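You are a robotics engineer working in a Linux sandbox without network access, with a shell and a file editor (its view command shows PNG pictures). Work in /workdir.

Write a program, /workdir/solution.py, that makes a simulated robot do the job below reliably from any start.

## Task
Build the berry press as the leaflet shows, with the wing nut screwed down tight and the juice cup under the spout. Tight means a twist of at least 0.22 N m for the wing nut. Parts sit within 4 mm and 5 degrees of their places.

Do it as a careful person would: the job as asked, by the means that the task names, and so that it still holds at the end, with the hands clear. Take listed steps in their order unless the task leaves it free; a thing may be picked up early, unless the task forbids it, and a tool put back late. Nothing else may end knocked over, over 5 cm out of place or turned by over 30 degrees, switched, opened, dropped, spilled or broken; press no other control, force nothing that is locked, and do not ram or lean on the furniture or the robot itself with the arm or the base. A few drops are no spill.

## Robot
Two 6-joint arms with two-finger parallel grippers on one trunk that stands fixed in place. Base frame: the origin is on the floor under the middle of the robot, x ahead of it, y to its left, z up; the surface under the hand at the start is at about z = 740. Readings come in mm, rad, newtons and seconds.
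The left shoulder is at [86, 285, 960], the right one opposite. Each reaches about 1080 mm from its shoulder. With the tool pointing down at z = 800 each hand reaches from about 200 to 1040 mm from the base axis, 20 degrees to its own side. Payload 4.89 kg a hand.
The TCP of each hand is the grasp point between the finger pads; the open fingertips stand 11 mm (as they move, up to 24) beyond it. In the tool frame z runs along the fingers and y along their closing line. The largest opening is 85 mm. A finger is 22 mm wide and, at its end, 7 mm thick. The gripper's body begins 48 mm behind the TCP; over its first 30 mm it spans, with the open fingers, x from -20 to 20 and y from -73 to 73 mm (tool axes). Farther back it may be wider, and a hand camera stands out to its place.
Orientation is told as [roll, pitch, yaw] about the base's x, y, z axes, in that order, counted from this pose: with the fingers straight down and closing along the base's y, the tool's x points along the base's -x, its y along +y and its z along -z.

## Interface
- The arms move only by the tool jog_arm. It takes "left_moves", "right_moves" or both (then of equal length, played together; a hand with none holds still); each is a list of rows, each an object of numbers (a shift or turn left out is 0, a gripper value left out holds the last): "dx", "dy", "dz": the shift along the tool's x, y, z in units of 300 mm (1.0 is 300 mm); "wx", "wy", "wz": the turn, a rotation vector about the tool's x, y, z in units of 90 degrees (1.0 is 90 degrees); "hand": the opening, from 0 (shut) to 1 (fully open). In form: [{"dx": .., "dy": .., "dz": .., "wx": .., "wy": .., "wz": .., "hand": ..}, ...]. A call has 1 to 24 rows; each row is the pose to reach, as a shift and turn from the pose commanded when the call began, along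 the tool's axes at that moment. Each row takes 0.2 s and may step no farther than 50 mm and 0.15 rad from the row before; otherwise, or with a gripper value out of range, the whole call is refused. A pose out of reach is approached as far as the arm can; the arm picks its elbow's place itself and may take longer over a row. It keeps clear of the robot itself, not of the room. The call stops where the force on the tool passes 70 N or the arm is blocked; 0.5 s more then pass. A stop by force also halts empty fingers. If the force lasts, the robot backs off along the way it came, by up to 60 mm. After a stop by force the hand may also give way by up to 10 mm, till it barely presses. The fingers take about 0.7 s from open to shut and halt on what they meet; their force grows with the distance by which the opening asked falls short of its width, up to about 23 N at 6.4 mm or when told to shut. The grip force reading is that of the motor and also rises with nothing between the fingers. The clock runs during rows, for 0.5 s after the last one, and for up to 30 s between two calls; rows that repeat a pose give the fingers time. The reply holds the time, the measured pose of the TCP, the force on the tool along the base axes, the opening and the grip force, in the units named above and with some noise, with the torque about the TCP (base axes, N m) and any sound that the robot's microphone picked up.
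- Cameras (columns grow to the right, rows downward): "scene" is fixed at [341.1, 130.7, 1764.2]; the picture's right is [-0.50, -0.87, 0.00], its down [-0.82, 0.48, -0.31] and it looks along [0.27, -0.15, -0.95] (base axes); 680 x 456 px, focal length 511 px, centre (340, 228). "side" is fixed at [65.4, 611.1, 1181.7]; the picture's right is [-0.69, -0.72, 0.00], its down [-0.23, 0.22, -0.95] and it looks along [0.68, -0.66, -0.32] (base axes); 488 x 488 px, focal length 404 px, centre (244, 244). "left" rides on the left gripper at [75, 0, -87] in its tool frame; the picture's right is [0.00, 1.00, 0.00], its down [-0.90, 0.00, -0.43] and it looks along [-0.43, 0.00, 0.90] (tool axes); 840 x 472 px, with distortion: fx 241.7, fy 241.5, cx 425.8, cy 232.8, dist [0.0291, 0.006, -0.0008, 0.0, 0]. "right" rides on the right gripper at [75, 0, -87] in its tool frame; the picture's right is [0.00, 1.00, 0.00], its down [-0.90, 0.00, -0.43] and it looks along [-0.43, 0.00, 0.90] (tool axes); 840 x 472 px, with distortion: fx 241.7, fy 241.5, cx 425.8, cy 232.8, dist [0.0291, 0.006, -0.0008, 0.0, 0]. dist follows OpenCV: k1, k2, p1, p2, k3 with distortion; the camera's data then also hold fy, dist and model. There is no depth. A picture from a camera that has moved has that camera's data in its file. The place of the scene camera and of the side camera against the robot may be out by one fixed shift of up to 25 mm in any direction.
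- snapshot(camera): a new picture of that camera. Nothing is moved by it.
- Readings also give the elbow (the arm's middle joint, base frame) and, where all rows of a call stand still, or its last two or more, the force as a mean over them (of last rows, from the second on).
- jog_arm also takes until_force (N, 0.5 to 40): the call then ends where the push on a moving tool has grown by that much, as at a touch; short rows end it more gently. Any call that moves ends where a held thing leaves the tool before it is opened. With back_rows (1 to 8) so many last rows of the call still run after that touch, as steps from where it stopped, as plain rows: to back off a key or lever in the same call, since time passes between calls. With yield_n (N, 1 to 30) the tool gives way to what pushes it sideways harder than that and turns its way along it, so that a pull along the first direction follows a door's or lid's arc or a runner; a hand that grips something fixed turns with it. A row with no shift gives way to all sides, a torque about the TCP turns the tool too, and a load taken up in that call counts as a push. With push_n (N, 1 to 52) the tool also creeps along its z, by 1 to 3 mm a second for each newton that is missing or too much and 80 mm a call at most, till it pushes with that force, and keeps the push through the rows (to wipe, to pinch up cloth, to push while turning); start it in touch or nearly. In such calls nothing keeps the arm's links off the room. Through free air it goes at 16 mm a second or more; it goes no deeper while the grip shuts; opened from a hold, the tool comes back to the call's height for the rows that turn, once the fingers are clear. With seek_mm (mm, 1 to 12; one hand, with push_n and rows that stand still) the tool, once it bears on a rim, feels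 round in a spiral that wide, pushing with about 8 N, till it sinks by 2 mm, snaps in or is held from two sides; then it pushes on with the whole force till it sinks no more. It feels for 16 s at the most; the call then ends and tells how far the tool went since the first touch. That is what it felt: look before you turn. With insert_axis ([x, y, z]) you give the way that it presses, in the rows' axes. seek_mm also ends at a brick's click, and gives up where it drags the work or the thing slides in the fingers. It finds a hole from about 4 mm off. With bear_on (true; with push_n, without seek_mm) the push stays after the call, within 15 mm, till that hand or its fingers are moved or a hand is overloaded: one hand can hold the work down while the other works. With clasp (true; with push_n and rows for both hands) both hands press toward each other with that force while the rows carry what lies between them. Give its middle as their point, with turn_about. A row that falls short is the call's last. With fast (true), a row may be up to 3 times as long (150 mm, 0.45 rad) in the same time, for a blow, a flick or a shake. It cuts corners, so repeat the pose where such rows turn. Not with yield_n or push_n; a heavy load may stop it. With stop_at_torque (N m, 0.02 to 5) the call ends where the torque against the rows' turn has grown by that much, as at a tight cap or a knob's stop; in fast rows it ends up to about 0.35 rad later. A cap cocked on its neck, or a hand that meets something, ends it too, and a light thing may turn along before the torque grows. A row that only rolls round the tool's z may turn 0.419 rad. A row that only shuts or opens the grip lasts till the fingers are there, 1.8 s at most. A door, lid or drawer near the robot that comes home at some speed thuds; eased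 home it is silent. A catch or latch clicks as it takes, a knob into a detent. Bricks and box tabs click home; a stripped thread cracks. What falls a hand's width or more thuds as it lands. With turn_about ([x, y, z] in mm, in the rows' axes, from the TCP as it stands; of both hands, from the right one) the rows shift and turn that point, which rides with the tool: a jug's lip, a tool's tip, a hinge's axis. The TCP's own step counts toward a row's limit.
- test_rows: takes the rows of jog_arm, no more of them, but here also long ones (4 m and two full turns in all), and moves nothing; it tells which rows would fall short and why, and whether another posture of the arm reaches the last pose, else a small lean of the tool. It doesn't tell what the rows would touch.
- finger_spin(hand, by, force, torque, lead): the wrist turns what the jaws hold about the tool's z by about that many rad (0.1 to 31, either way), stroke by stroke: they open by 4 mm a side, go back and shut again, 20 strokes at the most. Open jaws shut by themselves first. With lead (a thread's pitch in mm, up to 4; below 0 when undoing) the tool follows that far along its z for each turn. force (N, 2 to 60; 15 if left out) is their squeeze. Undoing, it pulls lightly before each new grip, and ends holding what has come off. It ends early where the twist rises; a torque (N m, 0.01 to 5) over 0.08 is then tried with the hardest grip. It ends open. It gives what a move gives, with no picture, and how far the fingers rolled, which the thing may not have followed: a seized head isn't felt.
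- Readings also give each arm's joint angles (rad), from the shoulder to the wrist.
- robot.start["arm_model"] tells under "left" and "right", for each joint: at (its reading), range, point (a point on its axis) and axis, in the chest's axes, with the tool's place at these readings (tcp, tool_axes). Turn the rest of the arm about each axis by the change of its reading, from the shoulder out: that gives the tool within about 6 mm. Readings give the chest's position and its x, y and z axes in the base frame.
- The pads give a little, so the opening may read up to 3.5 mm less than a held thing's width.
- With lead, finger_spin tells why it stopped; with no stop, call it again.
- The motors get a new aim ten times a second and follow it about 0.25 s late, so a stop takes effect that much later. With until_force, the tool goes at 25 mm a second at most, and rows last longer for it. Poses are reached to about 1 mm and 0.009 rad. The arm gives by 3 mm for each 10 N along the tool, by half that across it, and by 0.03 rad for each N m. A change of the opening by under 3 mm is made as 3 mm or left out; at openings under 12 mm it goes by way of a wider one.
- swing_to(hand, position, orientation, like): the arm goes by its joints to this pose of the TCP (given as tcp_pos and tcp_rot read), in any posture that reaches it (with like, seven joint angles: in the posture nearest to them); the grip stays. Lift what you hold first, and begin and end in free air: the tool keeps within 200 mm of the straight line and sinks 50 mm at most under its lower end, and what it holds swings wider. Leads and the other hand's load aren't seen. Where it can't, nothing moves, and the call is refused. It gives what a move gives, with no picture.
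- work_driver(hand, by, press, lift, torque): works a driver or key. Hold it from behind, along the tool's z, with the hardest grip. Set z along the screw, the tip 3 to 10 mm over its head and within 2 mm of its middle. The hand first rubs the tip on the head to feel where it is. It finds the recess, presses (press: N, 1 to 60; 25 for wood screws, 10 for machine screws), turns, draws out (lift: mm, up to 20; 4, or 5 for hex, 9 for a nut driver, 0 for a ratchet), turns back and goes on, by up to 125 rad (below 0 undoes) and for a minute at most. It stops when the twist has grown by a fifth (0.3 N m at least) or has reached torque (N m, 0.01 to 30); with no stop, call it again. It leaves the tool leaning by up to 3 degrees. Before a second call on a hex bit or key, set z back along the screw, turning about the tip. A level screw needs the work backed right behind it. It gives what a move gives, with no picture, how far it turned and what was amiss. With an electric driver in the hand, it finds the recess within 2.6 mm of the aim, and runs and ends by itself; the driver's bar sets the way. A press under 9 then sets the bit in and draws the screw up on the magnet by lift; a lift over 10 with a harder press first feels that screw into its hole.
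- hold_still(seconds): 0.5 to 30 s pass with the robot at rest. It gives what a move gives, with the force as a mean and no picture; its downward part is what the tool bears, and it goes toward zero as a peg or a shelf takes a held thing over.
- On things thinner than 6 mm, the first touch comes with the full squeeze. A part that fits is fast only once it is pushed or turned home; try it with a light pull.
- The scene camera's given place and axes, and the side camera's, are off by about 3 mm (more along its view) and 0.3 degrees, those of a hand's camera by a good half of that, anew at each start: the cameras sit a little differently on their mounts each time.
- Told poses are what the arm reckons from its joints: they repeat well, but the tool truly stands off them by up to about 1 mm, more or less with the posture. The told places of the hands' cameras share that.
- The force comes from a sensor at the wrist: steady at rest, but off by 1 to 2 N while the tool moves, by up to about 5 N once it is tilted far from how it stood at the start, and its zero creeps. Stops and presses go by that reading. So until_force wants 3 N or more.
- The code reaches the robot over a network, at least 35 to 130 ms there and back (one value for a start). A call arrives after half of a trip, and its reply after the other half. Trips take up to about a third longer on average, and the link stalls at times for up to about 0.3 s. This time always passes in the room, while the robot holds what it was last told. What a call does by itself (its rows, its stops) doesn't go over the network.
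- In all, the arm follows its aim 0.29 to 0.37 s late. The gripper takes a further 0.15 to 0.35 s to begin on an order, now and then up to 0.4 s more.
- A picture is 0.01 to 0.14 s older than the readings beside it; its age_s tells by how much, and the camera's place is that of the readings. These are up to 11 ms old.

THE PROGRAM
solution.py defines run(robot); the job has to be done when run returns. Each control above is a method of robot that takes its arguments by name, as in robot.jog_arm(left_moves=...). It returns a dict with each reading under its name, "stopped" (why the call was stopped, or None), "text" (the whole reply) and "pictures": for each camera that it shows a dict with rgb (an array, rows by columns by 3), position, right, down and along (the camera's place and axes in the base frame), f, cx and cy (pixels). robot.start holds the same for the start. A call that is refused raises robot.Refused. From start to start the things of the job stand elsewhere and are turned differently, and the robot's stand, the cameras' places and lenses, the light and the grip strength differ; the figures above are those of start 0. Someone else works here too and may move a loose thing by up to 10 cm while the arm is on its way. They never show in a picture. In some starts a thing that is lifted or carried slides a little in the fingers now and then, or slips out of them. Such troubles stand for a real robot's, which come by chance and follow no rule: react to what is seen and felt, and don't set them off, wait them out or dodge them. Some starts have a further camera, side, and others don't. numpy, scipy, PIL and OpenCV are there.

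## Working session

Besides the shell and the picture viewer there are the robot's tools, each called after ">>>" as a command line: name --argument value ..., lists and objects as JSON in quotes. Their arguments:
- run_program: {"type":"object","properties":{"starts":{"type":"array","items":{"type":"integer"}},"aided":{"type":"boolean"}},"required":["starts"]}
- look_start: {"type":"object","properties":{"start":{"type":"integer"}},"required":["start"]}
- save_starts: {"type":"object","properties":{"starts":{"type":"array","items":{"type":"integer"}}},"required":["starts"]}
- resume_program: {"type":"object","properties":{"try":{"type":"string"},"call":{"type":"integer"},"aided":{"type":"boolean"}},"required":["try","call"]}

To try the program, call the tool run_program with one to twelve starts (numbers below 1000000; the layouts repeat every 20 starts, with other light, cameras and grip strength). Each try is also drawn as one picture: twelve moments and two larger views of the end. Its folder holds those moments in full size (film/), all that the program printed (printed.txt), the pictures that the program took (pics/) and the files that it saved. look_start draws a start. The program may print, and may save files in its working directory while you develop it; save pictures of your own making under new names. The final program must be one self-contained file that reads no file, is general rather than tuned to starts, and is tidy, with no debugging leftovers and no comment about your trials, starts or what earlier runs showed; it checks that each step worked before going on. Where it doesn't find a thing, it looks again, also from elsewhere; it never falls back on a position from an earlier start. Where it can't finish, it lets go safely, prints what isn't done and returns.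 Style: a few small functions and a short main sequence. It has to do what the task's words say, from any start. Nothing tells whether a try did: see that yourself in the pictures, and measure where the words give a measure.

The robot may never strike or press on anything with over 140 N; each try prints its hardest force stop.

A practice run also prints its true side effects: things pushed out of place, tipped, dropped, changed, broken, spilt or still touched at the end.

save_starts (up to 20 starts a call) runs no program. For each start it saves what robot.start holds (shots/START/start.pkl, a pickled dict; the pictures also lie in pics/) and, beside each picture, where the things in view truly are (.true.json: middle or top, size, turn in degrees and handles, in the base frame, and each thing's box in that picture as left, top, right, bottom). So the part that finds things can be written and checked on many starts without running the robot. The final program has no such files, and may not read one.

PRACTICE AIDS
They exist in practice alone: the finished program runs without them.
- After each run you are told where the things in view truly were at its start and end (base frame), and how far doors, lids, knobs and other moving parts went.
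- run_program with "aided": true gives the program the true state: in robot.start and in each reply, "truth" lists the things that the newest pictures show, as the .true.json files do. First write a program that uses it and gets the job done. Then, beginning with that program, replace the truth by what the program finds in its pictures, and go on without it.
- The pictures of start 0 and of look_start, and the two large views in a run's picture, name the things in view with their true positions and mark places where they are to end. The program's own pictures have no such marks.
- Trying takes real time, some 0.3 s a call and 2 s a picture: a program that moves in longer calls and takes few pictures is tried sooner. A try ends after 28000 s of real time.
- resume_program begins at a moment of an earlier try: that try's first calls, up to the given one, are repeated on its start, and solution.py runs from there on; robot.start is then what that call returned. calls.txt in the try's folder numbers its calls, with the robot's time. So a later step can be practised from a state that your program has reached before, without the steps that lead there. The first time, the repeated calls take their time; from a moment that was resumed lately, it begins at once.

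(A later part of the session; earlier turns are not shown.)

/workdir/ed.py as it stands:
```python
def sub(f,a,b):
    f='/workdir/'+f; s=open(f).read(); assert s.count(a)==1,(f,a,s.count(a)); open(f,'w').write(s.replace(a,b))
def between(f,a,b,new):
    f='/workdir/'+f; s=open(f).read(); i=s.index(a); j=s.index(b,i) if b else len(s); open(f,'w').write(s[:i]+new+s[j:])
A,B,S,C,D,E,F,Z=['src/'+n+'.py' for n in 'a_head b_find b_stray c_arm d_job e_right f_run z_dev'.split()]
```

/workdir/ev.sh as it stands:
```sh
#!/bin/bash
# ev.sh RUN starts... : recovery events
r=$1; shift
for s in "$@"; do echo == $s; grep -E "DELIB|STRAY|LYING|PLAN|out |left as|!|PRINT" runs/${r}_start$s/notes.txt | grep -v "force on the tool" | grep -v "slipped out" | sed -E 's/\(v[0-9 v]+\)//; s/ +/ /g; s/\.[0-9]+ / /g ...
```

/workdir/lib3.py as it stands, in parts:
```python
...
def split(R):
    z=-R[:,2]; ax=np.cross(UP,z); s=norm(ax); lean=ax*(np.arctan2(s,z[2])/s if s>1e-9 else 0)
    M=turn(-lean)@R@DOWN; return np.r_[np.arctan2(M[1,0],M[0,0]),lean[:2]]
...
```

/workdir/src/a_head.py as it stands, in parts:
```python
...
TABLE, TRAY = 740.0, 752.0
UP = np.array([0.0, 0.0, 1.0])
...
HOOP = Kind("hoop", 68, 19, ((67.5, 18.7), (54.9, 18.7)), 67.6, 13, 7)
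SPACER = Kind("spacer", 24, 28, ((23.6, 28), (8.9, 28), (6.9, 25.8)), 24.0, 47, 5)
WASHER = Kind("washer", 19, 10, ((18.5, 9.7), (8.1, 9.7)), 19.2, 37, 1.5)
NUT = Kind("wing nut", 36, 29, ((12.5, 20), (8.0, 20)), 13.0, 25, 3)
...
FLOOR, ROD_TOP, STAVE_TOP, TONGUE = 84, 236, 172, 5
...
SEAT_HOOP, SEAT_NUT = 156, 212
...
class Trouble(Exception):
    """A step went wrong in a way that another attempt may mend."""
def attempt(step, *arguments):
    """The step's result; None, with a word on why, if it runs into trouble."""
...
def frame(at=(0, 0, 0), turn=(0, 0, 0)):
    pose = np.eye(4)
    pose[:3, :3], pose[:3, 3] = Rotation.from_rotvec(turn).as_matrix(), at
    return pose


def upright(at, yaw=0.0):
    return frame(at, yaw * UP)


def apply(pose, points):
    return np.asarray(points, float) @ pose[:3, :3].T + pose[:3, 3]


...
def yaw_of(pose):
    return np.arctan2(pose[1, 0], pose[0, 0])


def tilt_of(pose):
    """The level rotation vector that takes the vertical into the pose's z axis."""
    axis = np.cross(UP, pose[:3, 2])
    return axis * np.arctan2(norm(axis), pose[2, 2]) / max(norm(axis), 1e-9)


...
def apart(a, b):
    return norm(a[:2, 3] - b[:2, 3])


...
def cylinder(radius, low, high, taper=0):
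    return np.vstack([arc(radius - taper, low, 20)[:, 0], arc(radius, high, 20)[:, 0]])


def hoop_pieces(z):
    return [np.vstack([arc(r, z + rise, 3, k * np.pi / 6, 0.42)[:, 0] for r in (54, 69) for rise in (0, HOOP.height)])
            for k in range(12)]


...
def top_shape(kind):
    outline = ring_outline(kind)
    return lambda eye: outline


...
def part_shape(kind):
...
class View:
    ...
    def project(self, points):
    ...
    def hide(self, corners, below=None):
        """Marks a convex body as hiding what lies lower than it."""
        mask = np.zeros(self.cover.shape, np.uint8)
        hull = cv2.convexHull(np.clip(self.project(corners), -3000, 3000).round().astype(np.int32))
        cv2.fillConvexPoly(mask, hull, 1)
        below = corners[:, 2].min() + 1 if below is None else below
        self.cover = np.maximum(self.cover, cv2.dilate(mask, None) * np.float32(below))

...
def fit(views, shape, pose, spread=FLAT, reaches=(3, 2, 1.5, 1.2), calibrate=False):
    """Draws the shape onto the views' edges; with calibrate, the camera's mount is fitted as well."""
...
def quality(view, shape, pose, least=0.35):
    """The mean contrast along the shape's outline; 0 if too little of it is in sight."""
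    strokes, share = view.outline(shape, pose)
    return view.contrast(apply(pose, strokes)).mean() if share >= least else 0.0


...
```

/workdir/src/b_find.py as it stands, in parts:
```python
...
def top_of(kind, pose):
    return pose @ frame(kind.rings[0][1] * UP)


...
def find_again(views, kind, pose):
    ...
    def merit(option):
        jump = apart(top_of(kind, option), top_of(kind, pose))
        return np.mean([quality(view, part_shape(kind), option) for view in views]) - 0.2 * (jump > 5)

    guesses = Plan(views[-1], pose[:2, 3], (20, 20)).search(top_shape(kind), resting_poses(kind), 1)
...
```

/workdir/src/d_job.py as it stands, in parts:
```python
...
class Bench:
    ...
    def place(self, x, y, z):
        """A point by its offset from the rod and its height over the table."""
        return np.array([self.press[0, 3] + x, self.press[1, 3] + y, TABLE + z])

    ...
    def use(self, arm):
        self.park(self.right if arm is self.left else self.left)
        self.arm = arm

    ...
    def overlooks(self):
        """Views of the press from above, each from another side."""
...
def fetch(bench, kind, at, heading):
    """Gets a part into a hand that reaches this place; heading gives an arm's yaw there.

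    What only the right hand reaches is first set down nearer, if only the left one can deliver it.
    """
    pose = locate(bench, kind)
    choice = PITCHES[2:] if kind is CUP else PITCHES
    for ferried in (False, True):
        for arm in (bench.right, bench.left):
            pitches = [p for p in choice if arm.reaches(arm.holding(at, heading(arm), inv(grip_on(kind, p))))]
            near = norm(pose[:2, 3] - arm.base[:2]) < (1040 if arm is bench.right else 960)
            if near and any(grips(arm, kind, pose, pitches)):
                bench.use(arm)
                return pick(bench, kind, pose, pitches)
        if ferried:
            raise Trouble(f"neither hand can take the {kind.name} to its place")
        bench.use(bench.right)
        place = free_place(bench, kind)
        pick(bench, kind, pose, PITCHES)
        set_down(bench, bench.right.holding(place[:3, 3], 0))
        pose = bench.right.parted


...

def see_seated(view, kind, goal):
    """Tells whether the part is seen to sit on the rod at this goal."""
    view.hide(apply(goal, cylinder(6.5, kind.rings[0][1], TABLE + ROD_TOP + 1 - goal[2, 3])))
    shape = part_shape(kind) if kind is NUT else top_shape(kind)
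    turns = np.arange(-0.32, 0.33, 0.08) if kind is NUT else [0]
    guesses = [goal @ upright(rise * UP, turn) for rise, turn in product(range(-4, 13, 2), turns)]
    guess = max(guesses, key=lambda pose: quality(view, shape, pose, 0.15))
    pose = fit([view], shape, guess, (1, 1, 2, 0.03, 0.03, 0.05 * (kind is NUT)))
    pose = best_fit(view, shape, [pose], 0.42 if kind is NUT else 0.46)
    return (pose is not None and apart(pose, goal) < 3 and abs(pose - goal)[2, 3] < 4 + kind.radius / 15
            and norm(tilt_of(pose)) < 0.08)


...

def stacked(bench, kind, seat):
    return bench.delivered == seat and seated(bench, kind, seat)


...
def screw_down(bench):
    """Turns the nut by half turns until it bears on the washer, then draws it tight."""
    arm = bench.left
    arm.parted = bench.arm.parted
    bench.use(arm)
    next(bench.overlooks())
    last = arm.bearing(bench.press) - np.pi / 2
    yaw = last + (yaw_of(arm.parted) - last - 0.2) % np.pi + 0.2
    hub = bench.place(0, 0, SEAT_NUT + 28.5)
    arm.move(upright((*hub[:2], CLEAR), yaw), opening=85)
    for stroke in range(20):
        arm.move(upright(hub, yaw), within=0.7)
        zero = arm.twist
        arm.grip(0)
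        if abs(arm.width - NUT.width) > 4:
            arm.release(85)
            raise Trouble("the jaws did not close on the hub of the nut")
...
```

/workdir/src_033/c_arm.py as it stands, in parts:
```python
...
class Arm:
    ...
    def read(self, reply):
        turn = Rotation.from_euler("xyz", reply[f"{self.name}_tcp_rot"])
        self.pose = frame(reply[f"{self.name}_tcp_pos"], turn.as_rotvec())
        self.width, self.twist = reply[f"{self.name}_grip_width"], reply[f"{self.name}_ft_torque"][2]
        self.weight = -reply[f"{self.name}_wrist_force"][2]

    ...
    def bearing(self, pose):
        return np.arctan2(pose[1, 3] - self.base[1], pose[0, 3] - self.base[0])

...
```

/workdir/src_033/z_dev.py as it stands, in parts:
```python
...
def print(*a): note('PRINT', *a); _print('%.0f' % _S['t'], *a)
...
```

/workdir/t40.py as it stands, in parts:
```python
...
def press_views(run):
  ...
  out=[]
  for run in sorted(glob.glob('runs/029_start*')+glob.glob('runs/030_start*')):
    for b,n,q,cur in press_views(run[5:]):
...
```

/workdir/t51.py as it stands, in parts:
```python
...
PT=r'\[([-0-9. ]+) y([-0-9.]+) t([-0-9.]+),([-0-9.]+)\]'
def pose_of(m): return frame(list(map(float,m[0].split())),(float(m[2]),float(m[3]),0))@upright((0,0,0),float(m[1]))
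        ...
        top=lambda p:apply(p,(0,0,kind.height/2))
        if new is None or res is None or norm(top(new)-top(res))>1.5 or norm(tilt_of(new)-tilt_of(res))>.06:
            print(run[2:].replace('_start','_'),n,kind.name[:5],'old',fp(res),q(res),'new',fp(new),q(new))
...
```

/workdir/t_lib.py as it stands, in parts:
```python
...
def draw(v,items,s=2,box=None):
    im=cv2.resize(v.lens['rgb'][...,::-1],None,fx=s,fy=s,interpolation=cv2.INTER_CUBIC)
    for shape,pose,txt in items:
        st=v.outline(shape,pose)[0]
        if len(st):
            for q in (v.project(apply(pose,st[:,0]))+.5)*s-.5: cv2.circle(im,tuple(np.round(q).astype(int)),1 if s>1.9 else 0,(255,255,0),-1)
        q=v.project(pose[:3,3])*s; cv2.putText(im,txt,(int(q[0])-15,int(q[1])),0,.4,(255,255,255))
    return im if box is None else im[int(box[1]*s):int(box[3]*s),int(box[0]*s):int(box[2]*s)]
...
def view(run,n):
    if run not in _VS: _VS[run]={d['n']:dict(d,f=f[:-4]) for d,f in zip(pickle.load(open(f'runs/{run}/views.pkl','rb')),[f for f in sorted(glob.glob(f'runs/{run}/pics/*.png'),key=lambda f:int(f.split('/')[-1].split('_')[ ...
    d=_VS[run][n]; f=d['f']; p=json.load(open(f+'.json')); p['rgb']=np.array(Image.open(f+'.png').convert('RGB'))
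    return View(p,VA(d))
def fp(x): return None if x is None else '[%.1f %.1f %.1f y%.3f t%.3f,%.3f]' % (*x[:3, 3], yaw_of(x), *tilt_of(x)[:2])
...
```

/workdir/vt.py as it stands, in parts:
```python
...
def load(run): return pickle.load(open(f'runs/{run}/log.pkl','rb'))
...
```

```bash
cd /workdir; grep -E "^ (48[0-9]|49[0-9]) " runs/033_start143/notes.txt | cut -c1-130; cat > e1.py <<'EOF'
from ed import *
sub(B,'''        jump = apart(top_of(kind, option), top_of(kind, pose))
        return np.mean([quality(view, part_shape(kind), option) for view in views]) - 0.2 * (jump > 5)
''','''        jumped = len(views) == 1 and apart(top_of(kind, option), top_of(kind, pose)) > 5
        return np.mean([quality(view, part_shape(kind), option) for view in views]) - 0.2 * jumped
''')
s=open('t51.py').read().replace("        if new is None or res","""        if new is not None and n2:
            now=attempt(find_again,[view(run,n2)],kind,new)
            if now is None or apart(top_of(kind,now),top_of(kind,new))>3: print('FINAL',run,n2,kind.name,fp(new),fp(now))
        if new is None or res""")
open('t51.py','w').write(s)
EOF
python3 e1.py; (python3 t51.py 0 > o1.txt 2>&1) & (python3 t51.py 1 > o2.txt 2>&1); wait; cat o1.txt o2.txt | grep -v "^3_147 [56]" | sed -E 's/ y-?[0-9.]+//g; s/t-?0.000,-?0.000/flat/g'
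```

```text
 482  899.9   parts v482 cup[498.1 -298.9 749.6 y0.026 t-0.224,-0.251] 0.82
 484  906.2   PRINT Trouble: the cup is no longer where it was seen
 488  914.5   fit v488 press_ 0.67 OK [620.9 125.9 740.0 y-1.581 t0.000,0.000]
 488  914.5   fit v488 shape 0.31 NO [615.0 -18.3 745.0 y-1.569 t0.000,0.000]
 492  920.4   parts v492 cup[483.9 -290.3 740.0 y0.000 t0.000,0.000] 0.78
 496  927.8   parts v496 cup[488.2 -291.7 752.0 y0.001 t0.000,0.000] 0.92
 498  933.3   again (v496 v498) [489.1 -291.3 752.0 y-0.000 t0.000,0.000] 0.78 
9_134 285 space old None -- new None --
0_138 255 hoop old None -- new None --
2_127 41 cup old [619.8 -357.8 746.6 t0.288,-0.004] 0.55/0.71/0.50 new [617.7 -351.6 748.9 t0.353,0.011] 0.92/0.79/0.77
3_143 484 cup old None -- new [490.2 -293.0 752.0 flat] 0.63/0.80
3_150 42 press old None -- new None --
3_152 303 space old None -- new [754.7 -350.5 748.7 t0.323,0.020] 0.89/0.80
159 0.673311765838719
9_127 328 space old None -- new None --
9_135 265 hoop old None -- new None --
2_130 79 cup old [618.9 9.9 745.0 flat] 0.82/0.57/0.37 new [623.3 11.4 745.0 flat] 0.76/0.96/0.77
3_147 287 space old None -- new None --
3_155 44 press old None -- new [762.6 -140.1 752.0 flat] 0.08/0.88
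151 0.6751085527685304
```

```bash
cd /workdir; cat > t53.py <<'EOF'
import glob,sys,re
for f in sorted(sum([glob.glob(f'runs/{r}_start*/notes.txt') for r in sys.argv[1:]],[])):
    steps=open(f).read().split('> achieve')[1:]; out=[]
    for k,s in enumerate(steps):
        L=s.split('\n'); rel=[i for i,l in enumerate(L) if ' release ' in l]
        if not rel: continue
        q=[l.split()[5]+('' if l.split()[6]=='OK' else 'x') for l in L[rel[-1]:] if l.split()[2:3]==['fit'] and 'press_' not in l]
        if len(q)>1: out.append('%s:%s'%(L[0].strip()[:8] or k,','.join(q)))
    if out: print(f[5:17],*out)
EOF
python3 t53.py 029 030 031 033; ./ev.sh 033 149 154 | cut -c1-150
```

```text
030_start140 20:0.31x,0.31x,0.86
031_start127 20:0.94,0.81
033_start147 washer 2:0.43x,0.47 20:0.31x,0.28x,0.29x
033_start152 washer 2:0.40x,0.53
033_start155 spacer 1:0.42x,0.71 wing nut:0.36x,0.32x,0.61 19:0.37x,0.41x,0.56
033_start157 spacer 1:0.41x,0.65 19:0.34x,0.31x,0.54
== 149
 144 242 ! left [888.7, 301.2, 933.9] F [-0.5, 0.1, -0.1] w 0 stopped in row 5 (left hand): the held thing left the tool; the comman
 170 273 STRAY <887 320 799 az-1 el59 roll-2> 0 
 170 273 PLAN left w 22 c0 [887 292 853 y-1 t0.330,0.005] -> <699 41 795 az0 el90 roll0> [696 42 856 y-0 t-0.105,-0.181]
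 176 310 out [-0.09, -15.58, 25.64]
 183 327 left as <699 41 740 az3 el89 roll-30>
 210 364 STRAY <747 21 749 az2 el0 roll180> 0 
 210 364 PLAN right w 22 c11 [695 60 761 y2 t-0.615,-0.840] -> <699 41 795 az0 el90 roll0> [689 35 860 y0 t0.262,-0.453]
 219 410 out [-17.32, 10.0, 4.0]
 222 420 ! right [685.2, 48.3, 1119.0] F [0.0, -0.3, -0.5] w 0 heard: thud, thud / stopped in row 14 (right hand): the held thing left the tool; the c
 245 451 STRAY <691 89 746 az2 el1 roll-180> 0 
 245 451 PLAN left w 22 c16 [661 149 763 y2 t-0.827,-0.411] -> <699 41 795 az0 el90 roll0> [685 49 861 y-0 t-0.314,-0.544]
 253 499 out [0.0, 20.0, 4.0]
 263 523 left as <699 41 741 az-2 el89 roll-83>
 604 1160 ! left [789.7, 160.9, 980.8] F [-0.2, 0.2, 0.4] w 24 stopped in row 5 (left hand): the torque grew by the amount asked; the
 651 1231 PRINT The press is built.
== 154
 313 538 ! right [701.2, -380.8, 835.0] F [-0.1, 0.2, 0.0] w 36 stopped in row 6 (right hand): the held thing left the tool; the comma
 487 879 ! left [638.9, 91.0, 980.7] F [-0.8, 0.2, 0.2] w 24 stopped in row 4 (left hand): the torque grew by the amount asked; the
 528 943 PRINT The press is built.
```

```bash
cd /workdir; cat > t54.py <<'EOF'
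exec(open('t51.py').read().split("if __name__")[0]); ims=[]
for run in ('033_start155','033_start157'):
    N=open(f'runs/{run}/notes.txt').read().split('> achieve')
    for s in N[-3:-1]:
        L=s.split('\n'); rel=[i for i,l in enumerate(L) if ' release ' in l][-1]
        for l in L[rel:]:
            if l.split()[2:3]==['fit'] and 'press_' not in l:
                v=view(run,int(l.split()[0])); p=pose_of(re.findall(PT,l)[0]); c=v.project(apply(p,(0,0,20))).astype(int); print(l.strip()[:80],fp(v.tool))
                im=draw(v,[(part_shape(NUT),p,'')],2.5); im=cv2.copyMakeBorder(im,300,300,300,300,0); x,y=(c*2.5+300).astype(int); ims.append(im[y-190:y+190,x-180:x+180])
ims+=[0*ims[0]]*(10-len(ims))
cv2.imwrite('v/o.png',np.vstack([np.hstack(ims[:5]),np.hstack(ims[5:10])]))
EOF
python3 t54.py
```

```text
455  868.1   fit v455 shape 0.36 NO [830.0 181.2 959.2 y0.748 t-0.018,0.023] [823.3 178.7 1030.2 y0.660 t0.267,-0.380]
458  873.1   fit v458 shape 0.32 NO [829.6 180.6 960.1 y0.526 t-0.001,0.010] [830.3 180.4 1030.2 y1.609 t0.274,-0.351]
478  911.4   fit v478 shape 0.61 OK [829.9 180.1 961.3 y0.363 t-0.006,-0.015] [811.3 187.9 1029.7 y-0.403 t0.002,-0.001]
565 1085.7   fit v565 shape 0.37 NO [829.3 180.1 950.8 y-0.099 t0.003,-0.002] [827.5 182.2 1030.2 y-0.412 t-0.003,-0.001]
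567 1089.2   fit v567 shape 0.41 NO [829.2 181.3 952.9 y-0.059 t0.001,0.015] [828.7 180.6 1029.8 y0.595 t0.000,0.000]
569 1093.9   fit v569 shape 0.56 OK [828.3 180.1 952.8 y-0.092 t-0.006,-0.013] [829.2 180.6 1029.8 y-1.201 t-0.003,0.001]
453  759.2   fit v453 shape 0.47 OK [794.5 172.9 961.7 y0.684 t-0.003,0.002] [788.8 168.6 1030.3 y0.686 t0.264,-0.338]
557  943.6   fit v557 shape 0.34 NO [790.8 172.1 951.3 y-0.272 t-0.002,-0.017] [791.8 173.2 1030.7 y-0.414 t-0.002,-0.002]
559  946.7   fit v559 shape 0.31 NO [791.1 172.4 952.9 y-0.087 t-0.003,0.012] [791.6 173.3 1029.4 y0.569 t-0.003,-0.002]
561  951.1   fit v561 shape 0.54 OK [790.2 173.0 953.5 y-0.057 t-0.008,-0.017] [791.1 173.1 1030.3 y-1.218 t-0.003,0.008]
```

View /workdir/v/o.png

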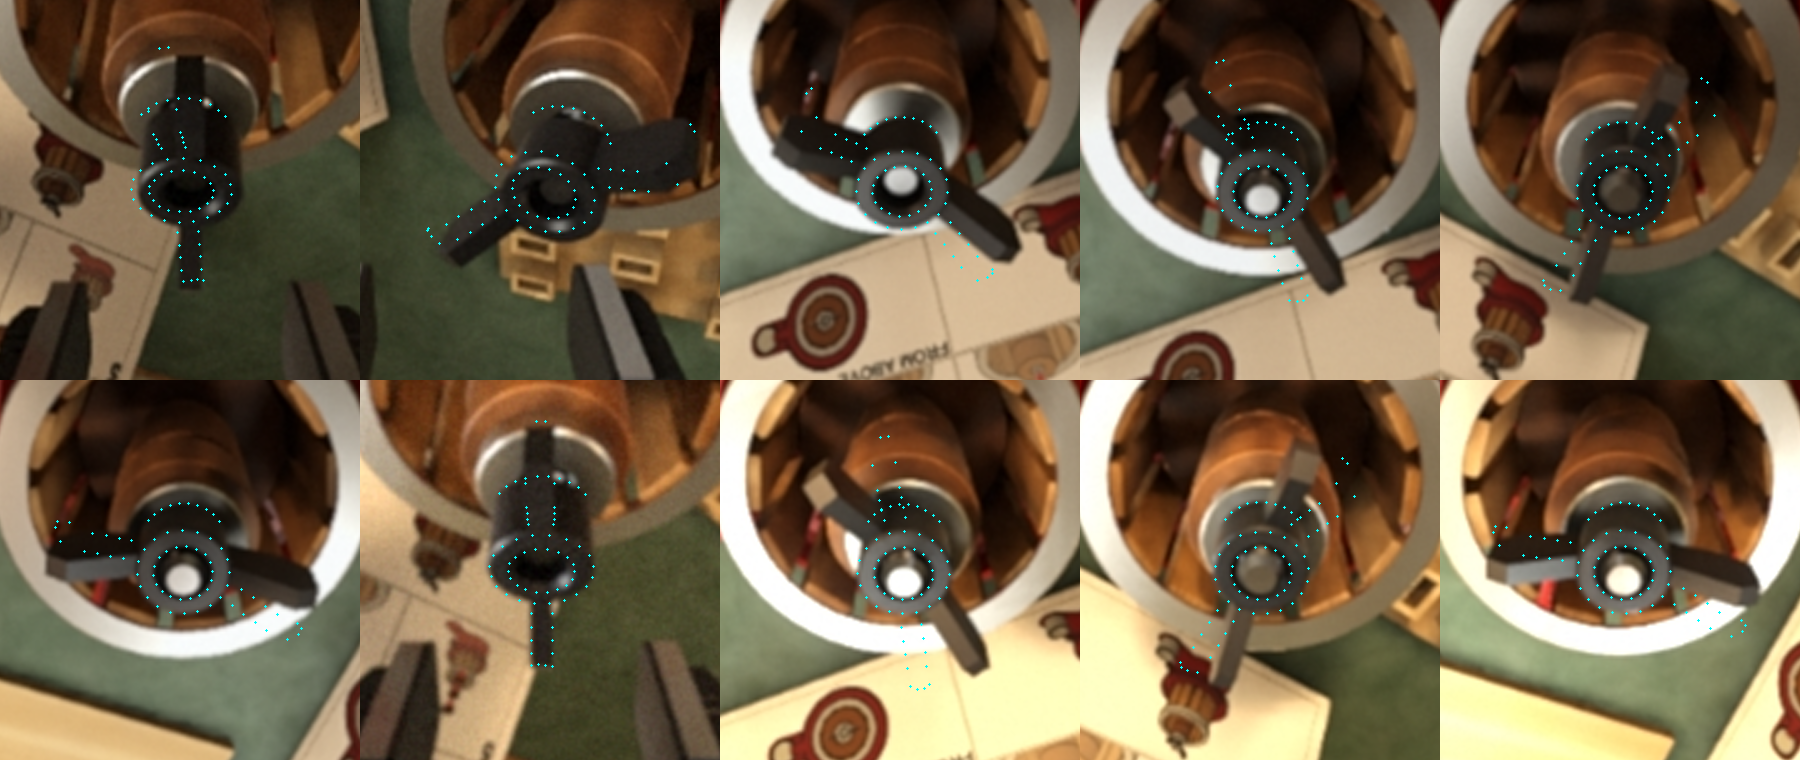

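```bash
cd /workdir; cat > e1.py <<'EOF'
from ed import *
between(D,'def see_seated(view, kind, goal):','def stacked(','''def see_on_rod(view, kind, goal):
    """The pose of a part that sits on the rod at about the goal's height; None if it is not seen there."""
    view.hide(apply(goal, cylinder(6.5, kind.rings[0][1], TABLE + ROD_TOP + 1 - goal[2, 3])))
    shape = part_shape(kind) if kind is NUT else top_shape(kind)
    turns = np.arange(0, np.pi, 0.07) if kind is NUT else [0]
    guesses = [goal @ upright(rise * UP, turn) for rise, turn in product(range(-4, 13, 2), turns)]
    guesses.sort(key=lambda pose: quality(view, shape, pose, 0.15))
    poses = [fit([view], shape, guess, (1, 1, 2, 0.03, 0.03, 0.05 * (kind is NUT))) for guess in guesses[-2:]]
    pose = best_fit(view, shape, poses, 0.46)
    return pose if pose is not None and apart(pose, goal) < 3 and norm(tilt_of(pose)) < 0.08 else None


def sightings(bench, kind, seat):
    """The part's poses on the rod, from view after view."""
    for view in bench.overlooks():
        pose = see_on_rod(view, kind, frame(bench.place(0, 0, seat)))
        if pose is not None:
            yield pose


def seated(bench, kind, seat):
    if any(abs(pose[2, 3] - TABLE - seat) < 4 + kind.radius / 15 for pose in sightings(bench, kind, seat)):
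        bench.bodies += hoop_pieces(seat) if kind is HOOP else [cylinder(kind.foot + 1, seat, seat + kind.rings[0][1])]
        return True
    return False


''')
sub(D,'''    arm.parted = bench.arm.parted
    bench.use(arm)
    next(bench.overlooks())
    last = arm.bearing(bench.press) - np.pi / 2
    yaw = last + (yaw_of(arm.parted) - last - 0.2) % np.pi + 0.2
''','''    bench.use(arm)
    nut = next(sightings(bench, NUT, SEAT_NUT + 3), None)
    if nut is None:
        raise Trouble("the nut is not seen on the rod")
    last = arm.bearing(bench.press) - np.pi / 2
    yaw = last + (yaw_of(nut) - last - 0.2) % np.pi + 0.2
''')
EOF
python3 e1.py; cat > t55.py <<'EOF'
exec(open('t40.py').read().split("if __name__")[0])
Qs=[]; _bf=best_fit
def best_fit(view,shape,poses,least):
    Qs.append(max(quality(view,shape,p,.1) for p in poses)); return _bf(view,shape,poses,least)
R={}
for run in sorted(glob.glob('runs/029_start*')+glob.glob('runs/03[013]_start*'))[int(sys.argv[1])::2]:
    run=run[5:]; yaw=None; stage=0
    for b,n,q,cur in press_views(run):
        v=view(run,n)
        if v.arm.load[2,3]!=0 or q<.5 or v.tool[2,3]<1020 or apart(v.tool,b.press)>85 or len(cur)==1 or len(b.bodies)<14: continue
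        name=' '.join(cur[:-1]); cover=v.cover
        def test(kind,seat,tag):
            v.cover=cover; attempt(b.track_press,v); p=see_on_rod(v,kind,frame(b.place(0,0,seat)))
            R.setdefault(tag,[]).append((round(Qs[-1],2),None if p is None else round(p[2,3]-TABLE-seat,1),run[2:].replace('_start','_'),n)); return p
        if name=='washer': test(WASHER,202,'washer+'); test(NUT,222,'nut-')
        elif name=='spacer':
            test(SPACER,int(cur[-1]),'spacer+')
            if cur[-1]=='174': test(WASHER,202,'washer-')
            else: test(SPACER,int(cur[-1])+28,'spacer-')
        elif name=='hoop': test(HOOP,156,'hoop+')
        elif name=='wing nut': p=test(NUT,222,'nut+')
        elif not cur and v.tool[2,3]<1035:
            p=test(NUT,215,'screw')
pickle.dump(R,open(f'r{sys.argv[1]}.pkl','wb'))
EOF
(python3 t55.py 0 > o1.txt 2>&1) & (python3 t55.py 1 > o2.txt 2>&1); wait; tail -n 3 o1.txt o2.txt; cat > t56.py <<'EOF'
import pickle,numpy as np
A,B=[pickle.load(open(f'r{i}.pkl','rb')) for i in (0,1)]
for k in A:
    r=sorted(A[k]+B.get(k,[]),key=lambda x:x[0]); z=[x[1] for x in r if x[1] is not None]
    print(k,len(r),'found',len(z),'z',np.percentile(z,[0,10,50,90,100]).round(1) if z else '', 'q',np.percentile([x[0] for x in r],[0,10,50,90,100]).round(2))
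    print('    ',*[' '.join(map(str,x))+';' for x in (r[-5:] if k[-1]=='-' else [x for x in r if x[1] is None][:8])])
EOF
python3 t56.py
```

```text
==> o1.txt <==

==> o2.txt <==
hoop+ 38 found 38 z [-2.6  0.2  0.8  1.5  1.6] q [0.66 0.76 0.84 0.86 0.9 ]
    
spacer+ 131 found 116 z [-4.9 -1.4  0.2  1.9  2.9] q [-0.05  0.2   0.8   0.91  0.95]
     -0.05 None 1_130 422; 0.05 None 1_141 619; 0.06 None 1_124 411; 0.08 None 1_124 415; 0.09 None 1_141 623; 0.1 None 1_141 739; 0.11 None 1_130 424; 0.11 None 1_127 391;
spacer- 90 found 0 z  q [-0.06  0.05  0.14  0.22  0.29]
     0.26 None 0_138 328; 0.26 None 0_140 303; 0.27 None 9_125 293; 0.28 None 0_140 327; 0.29 None 9_130 332;
washer- 41 found 0 z  q [0.05 0.11 0.23 0.31 0.37]
     0.31 None 0_141 442; 0.33 None 9_134 360; 0.33 None 9_133 352; 0.36 None 0_138 352; 0.37 None 9_126 382;
washer+ 46 found 40 z [-2.4 -1.3 -0.   0.9  3. ] q [0.12 0.33 0.7  0.77 0.85]
     0.12 None 1_130 519; 0.14 None 1_127 511; 0.21 None 1_130 517; 0.22 None 1_127 515; 0.31 None 1_130 521; 0.35 None 1_127 513;
nut- 46 found 0 z  q [0.07 0.08 0.14 0.19 0.23]
     0.19 None 3_149 505; 0.2 None 3_157 428; 0.21 None 9_132 655; 0.22 None 0_139 393; 0.23 None 0_137 407;
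nut+ 43 found 39 z [-1.2 -0.6  0.   1.1  2.4] q [0.1  0.47 0.6  0.69 0.82]
     0.1 None 1_124 535; 0.13 None 1_124 537; 0.15 None 1_124 533; 0.42 None 9_135 429;
screw 82 found 82 z [-4.2 -2.9  0.   8.7 10.1] q [0.46 0.56 0.67 0.84 0.91]
    
```

```bash
cd /workdir; python3 - <<'EOF'
import pickle,numpy as np
A,B=[pickle.load(open(f'r{i}.pkl','rb')) for i in (0,1)]
for k in A:
    if k[-1]!='-': print(k,*[' '.join(map(str,x))+';' for x in sorted((x for x in A[k]+B[k] if x[2][0]!='1'),key=lambda x:x[0])[:7]])
EOF
```

```text
hoop+ 0.66 -2.6 3_157 273; 0.72 1.5 3_147 278; 0.73 1.5 0_139 292; 0.75 0.8 0_145 269; 0.76 1.5 9_128 377; 0.76 0.3 0_141 328; 0.77 0.6 9_134 276;
spacer+ 0.55 -1.4 9_135 376; 0.56 1.9 3_152 327; 0.57 1.8 3_147 360; 0.58 0.6 3_155 383; 0.6 2.6 0_139 317; 0.62 0.0 3_157 404; 0.63 1.1 3_156 301;
washer+ 0.52 1.0 3_147 387; 0.54 -1.7 3_157 428; 0.55 1.8 3_152 403; 0.56 3.0 0_144 394; 0.59 -0.3 9_135 400; 0.61 0.0 3_147 389; 0.62 0.6 0_140 377;
nut+ 0.42 None 9_135 429; 0.46 -0.2 3_157 453; 0.49 0.6 3_151 393; 0.51 -0.3 3_155 458; 0.53 -0.6 9_128 497; 0.54 -1.1 9_134 408; 0.55 -0.4 3_147 413;
screw 0.46 -3.8 9_133 489; 0.52 -4.0 9_129 487; 0.53 0.2 9_128 580; 0.53 -1.8 3_143 475; 0.54 -3.2 3_153 500; 0.55 -3.1 3_149 617; 0.56 -4.2 0_141 609;
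```

```bash
cd /workdir; ls; wc -l src/*.py; cat build.sh
```

```text
body.py
build.sh
e1.py
ed.py
ev.sh
left0.pkl
lib0.py
lib1.py
lib2.py
lib3.py
meas.py
o.py
o1.txt
o2.txt
pics
r0.pkl
r1.pkl
right0.pkl
runs
shots
solution.py
src
src_017
src_021
src_023b
src_024
src_026
src_029
src_030
src_031
src_033
start0
strays.pkl
t1.py
t10.py
t11.py
t12.py
t13.py
t14.py
t15.py
t16.py
t17.py
t18.py
t19.py
t2.py
t20.py
t21.py
t22.py
t23.py
t24.py
t25.py
t26.py
t27.py
t28.py
t29.py
t3.py
t30.py
t31.py
t32.py
t33.py
t34.py
t35.py
t36.py
t37.py
t38.py
t39.py
t4.py
t40.py
t41.py
t42.py
t43.py
t44.py
t45.py
t46.py
t47.py
t48.py
t49.py
t5.py
t50.py
t51.py
t52.py
t53.py
t54.py
t55.py
t56.py
t6.py
t7.py
t8.py
t9.py
t_dims.py
t_lib.py
t_mock.py
t_parts.py
tr.py
truth.py
v
vt.py
x1.py
x_cup.py
x_drop.py
x_exp.py
x_fall.py
x_feed.py
x_lost.py
  393 src/a_head.py
  166 src/b_find.py
  157 src/b_stray.py
  147 src/c_arm.py
  583 src/d_job.py
  293 src/e_right.py
   36 src/f_run.py
   81 src/z_dev.py
 1856 total
#!/bin/bash
# build.sh [final] : concatenates the sources into solution.py
cd /workdir; cat src/[a-f]_*.py > solution.py
[ "$1" = final ] || cat src/z_dev.py >> solution.py
[ -n "$2" ] && cat $2 >> solution.py
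python3 -c "import solution" && wc -l solution.py
```

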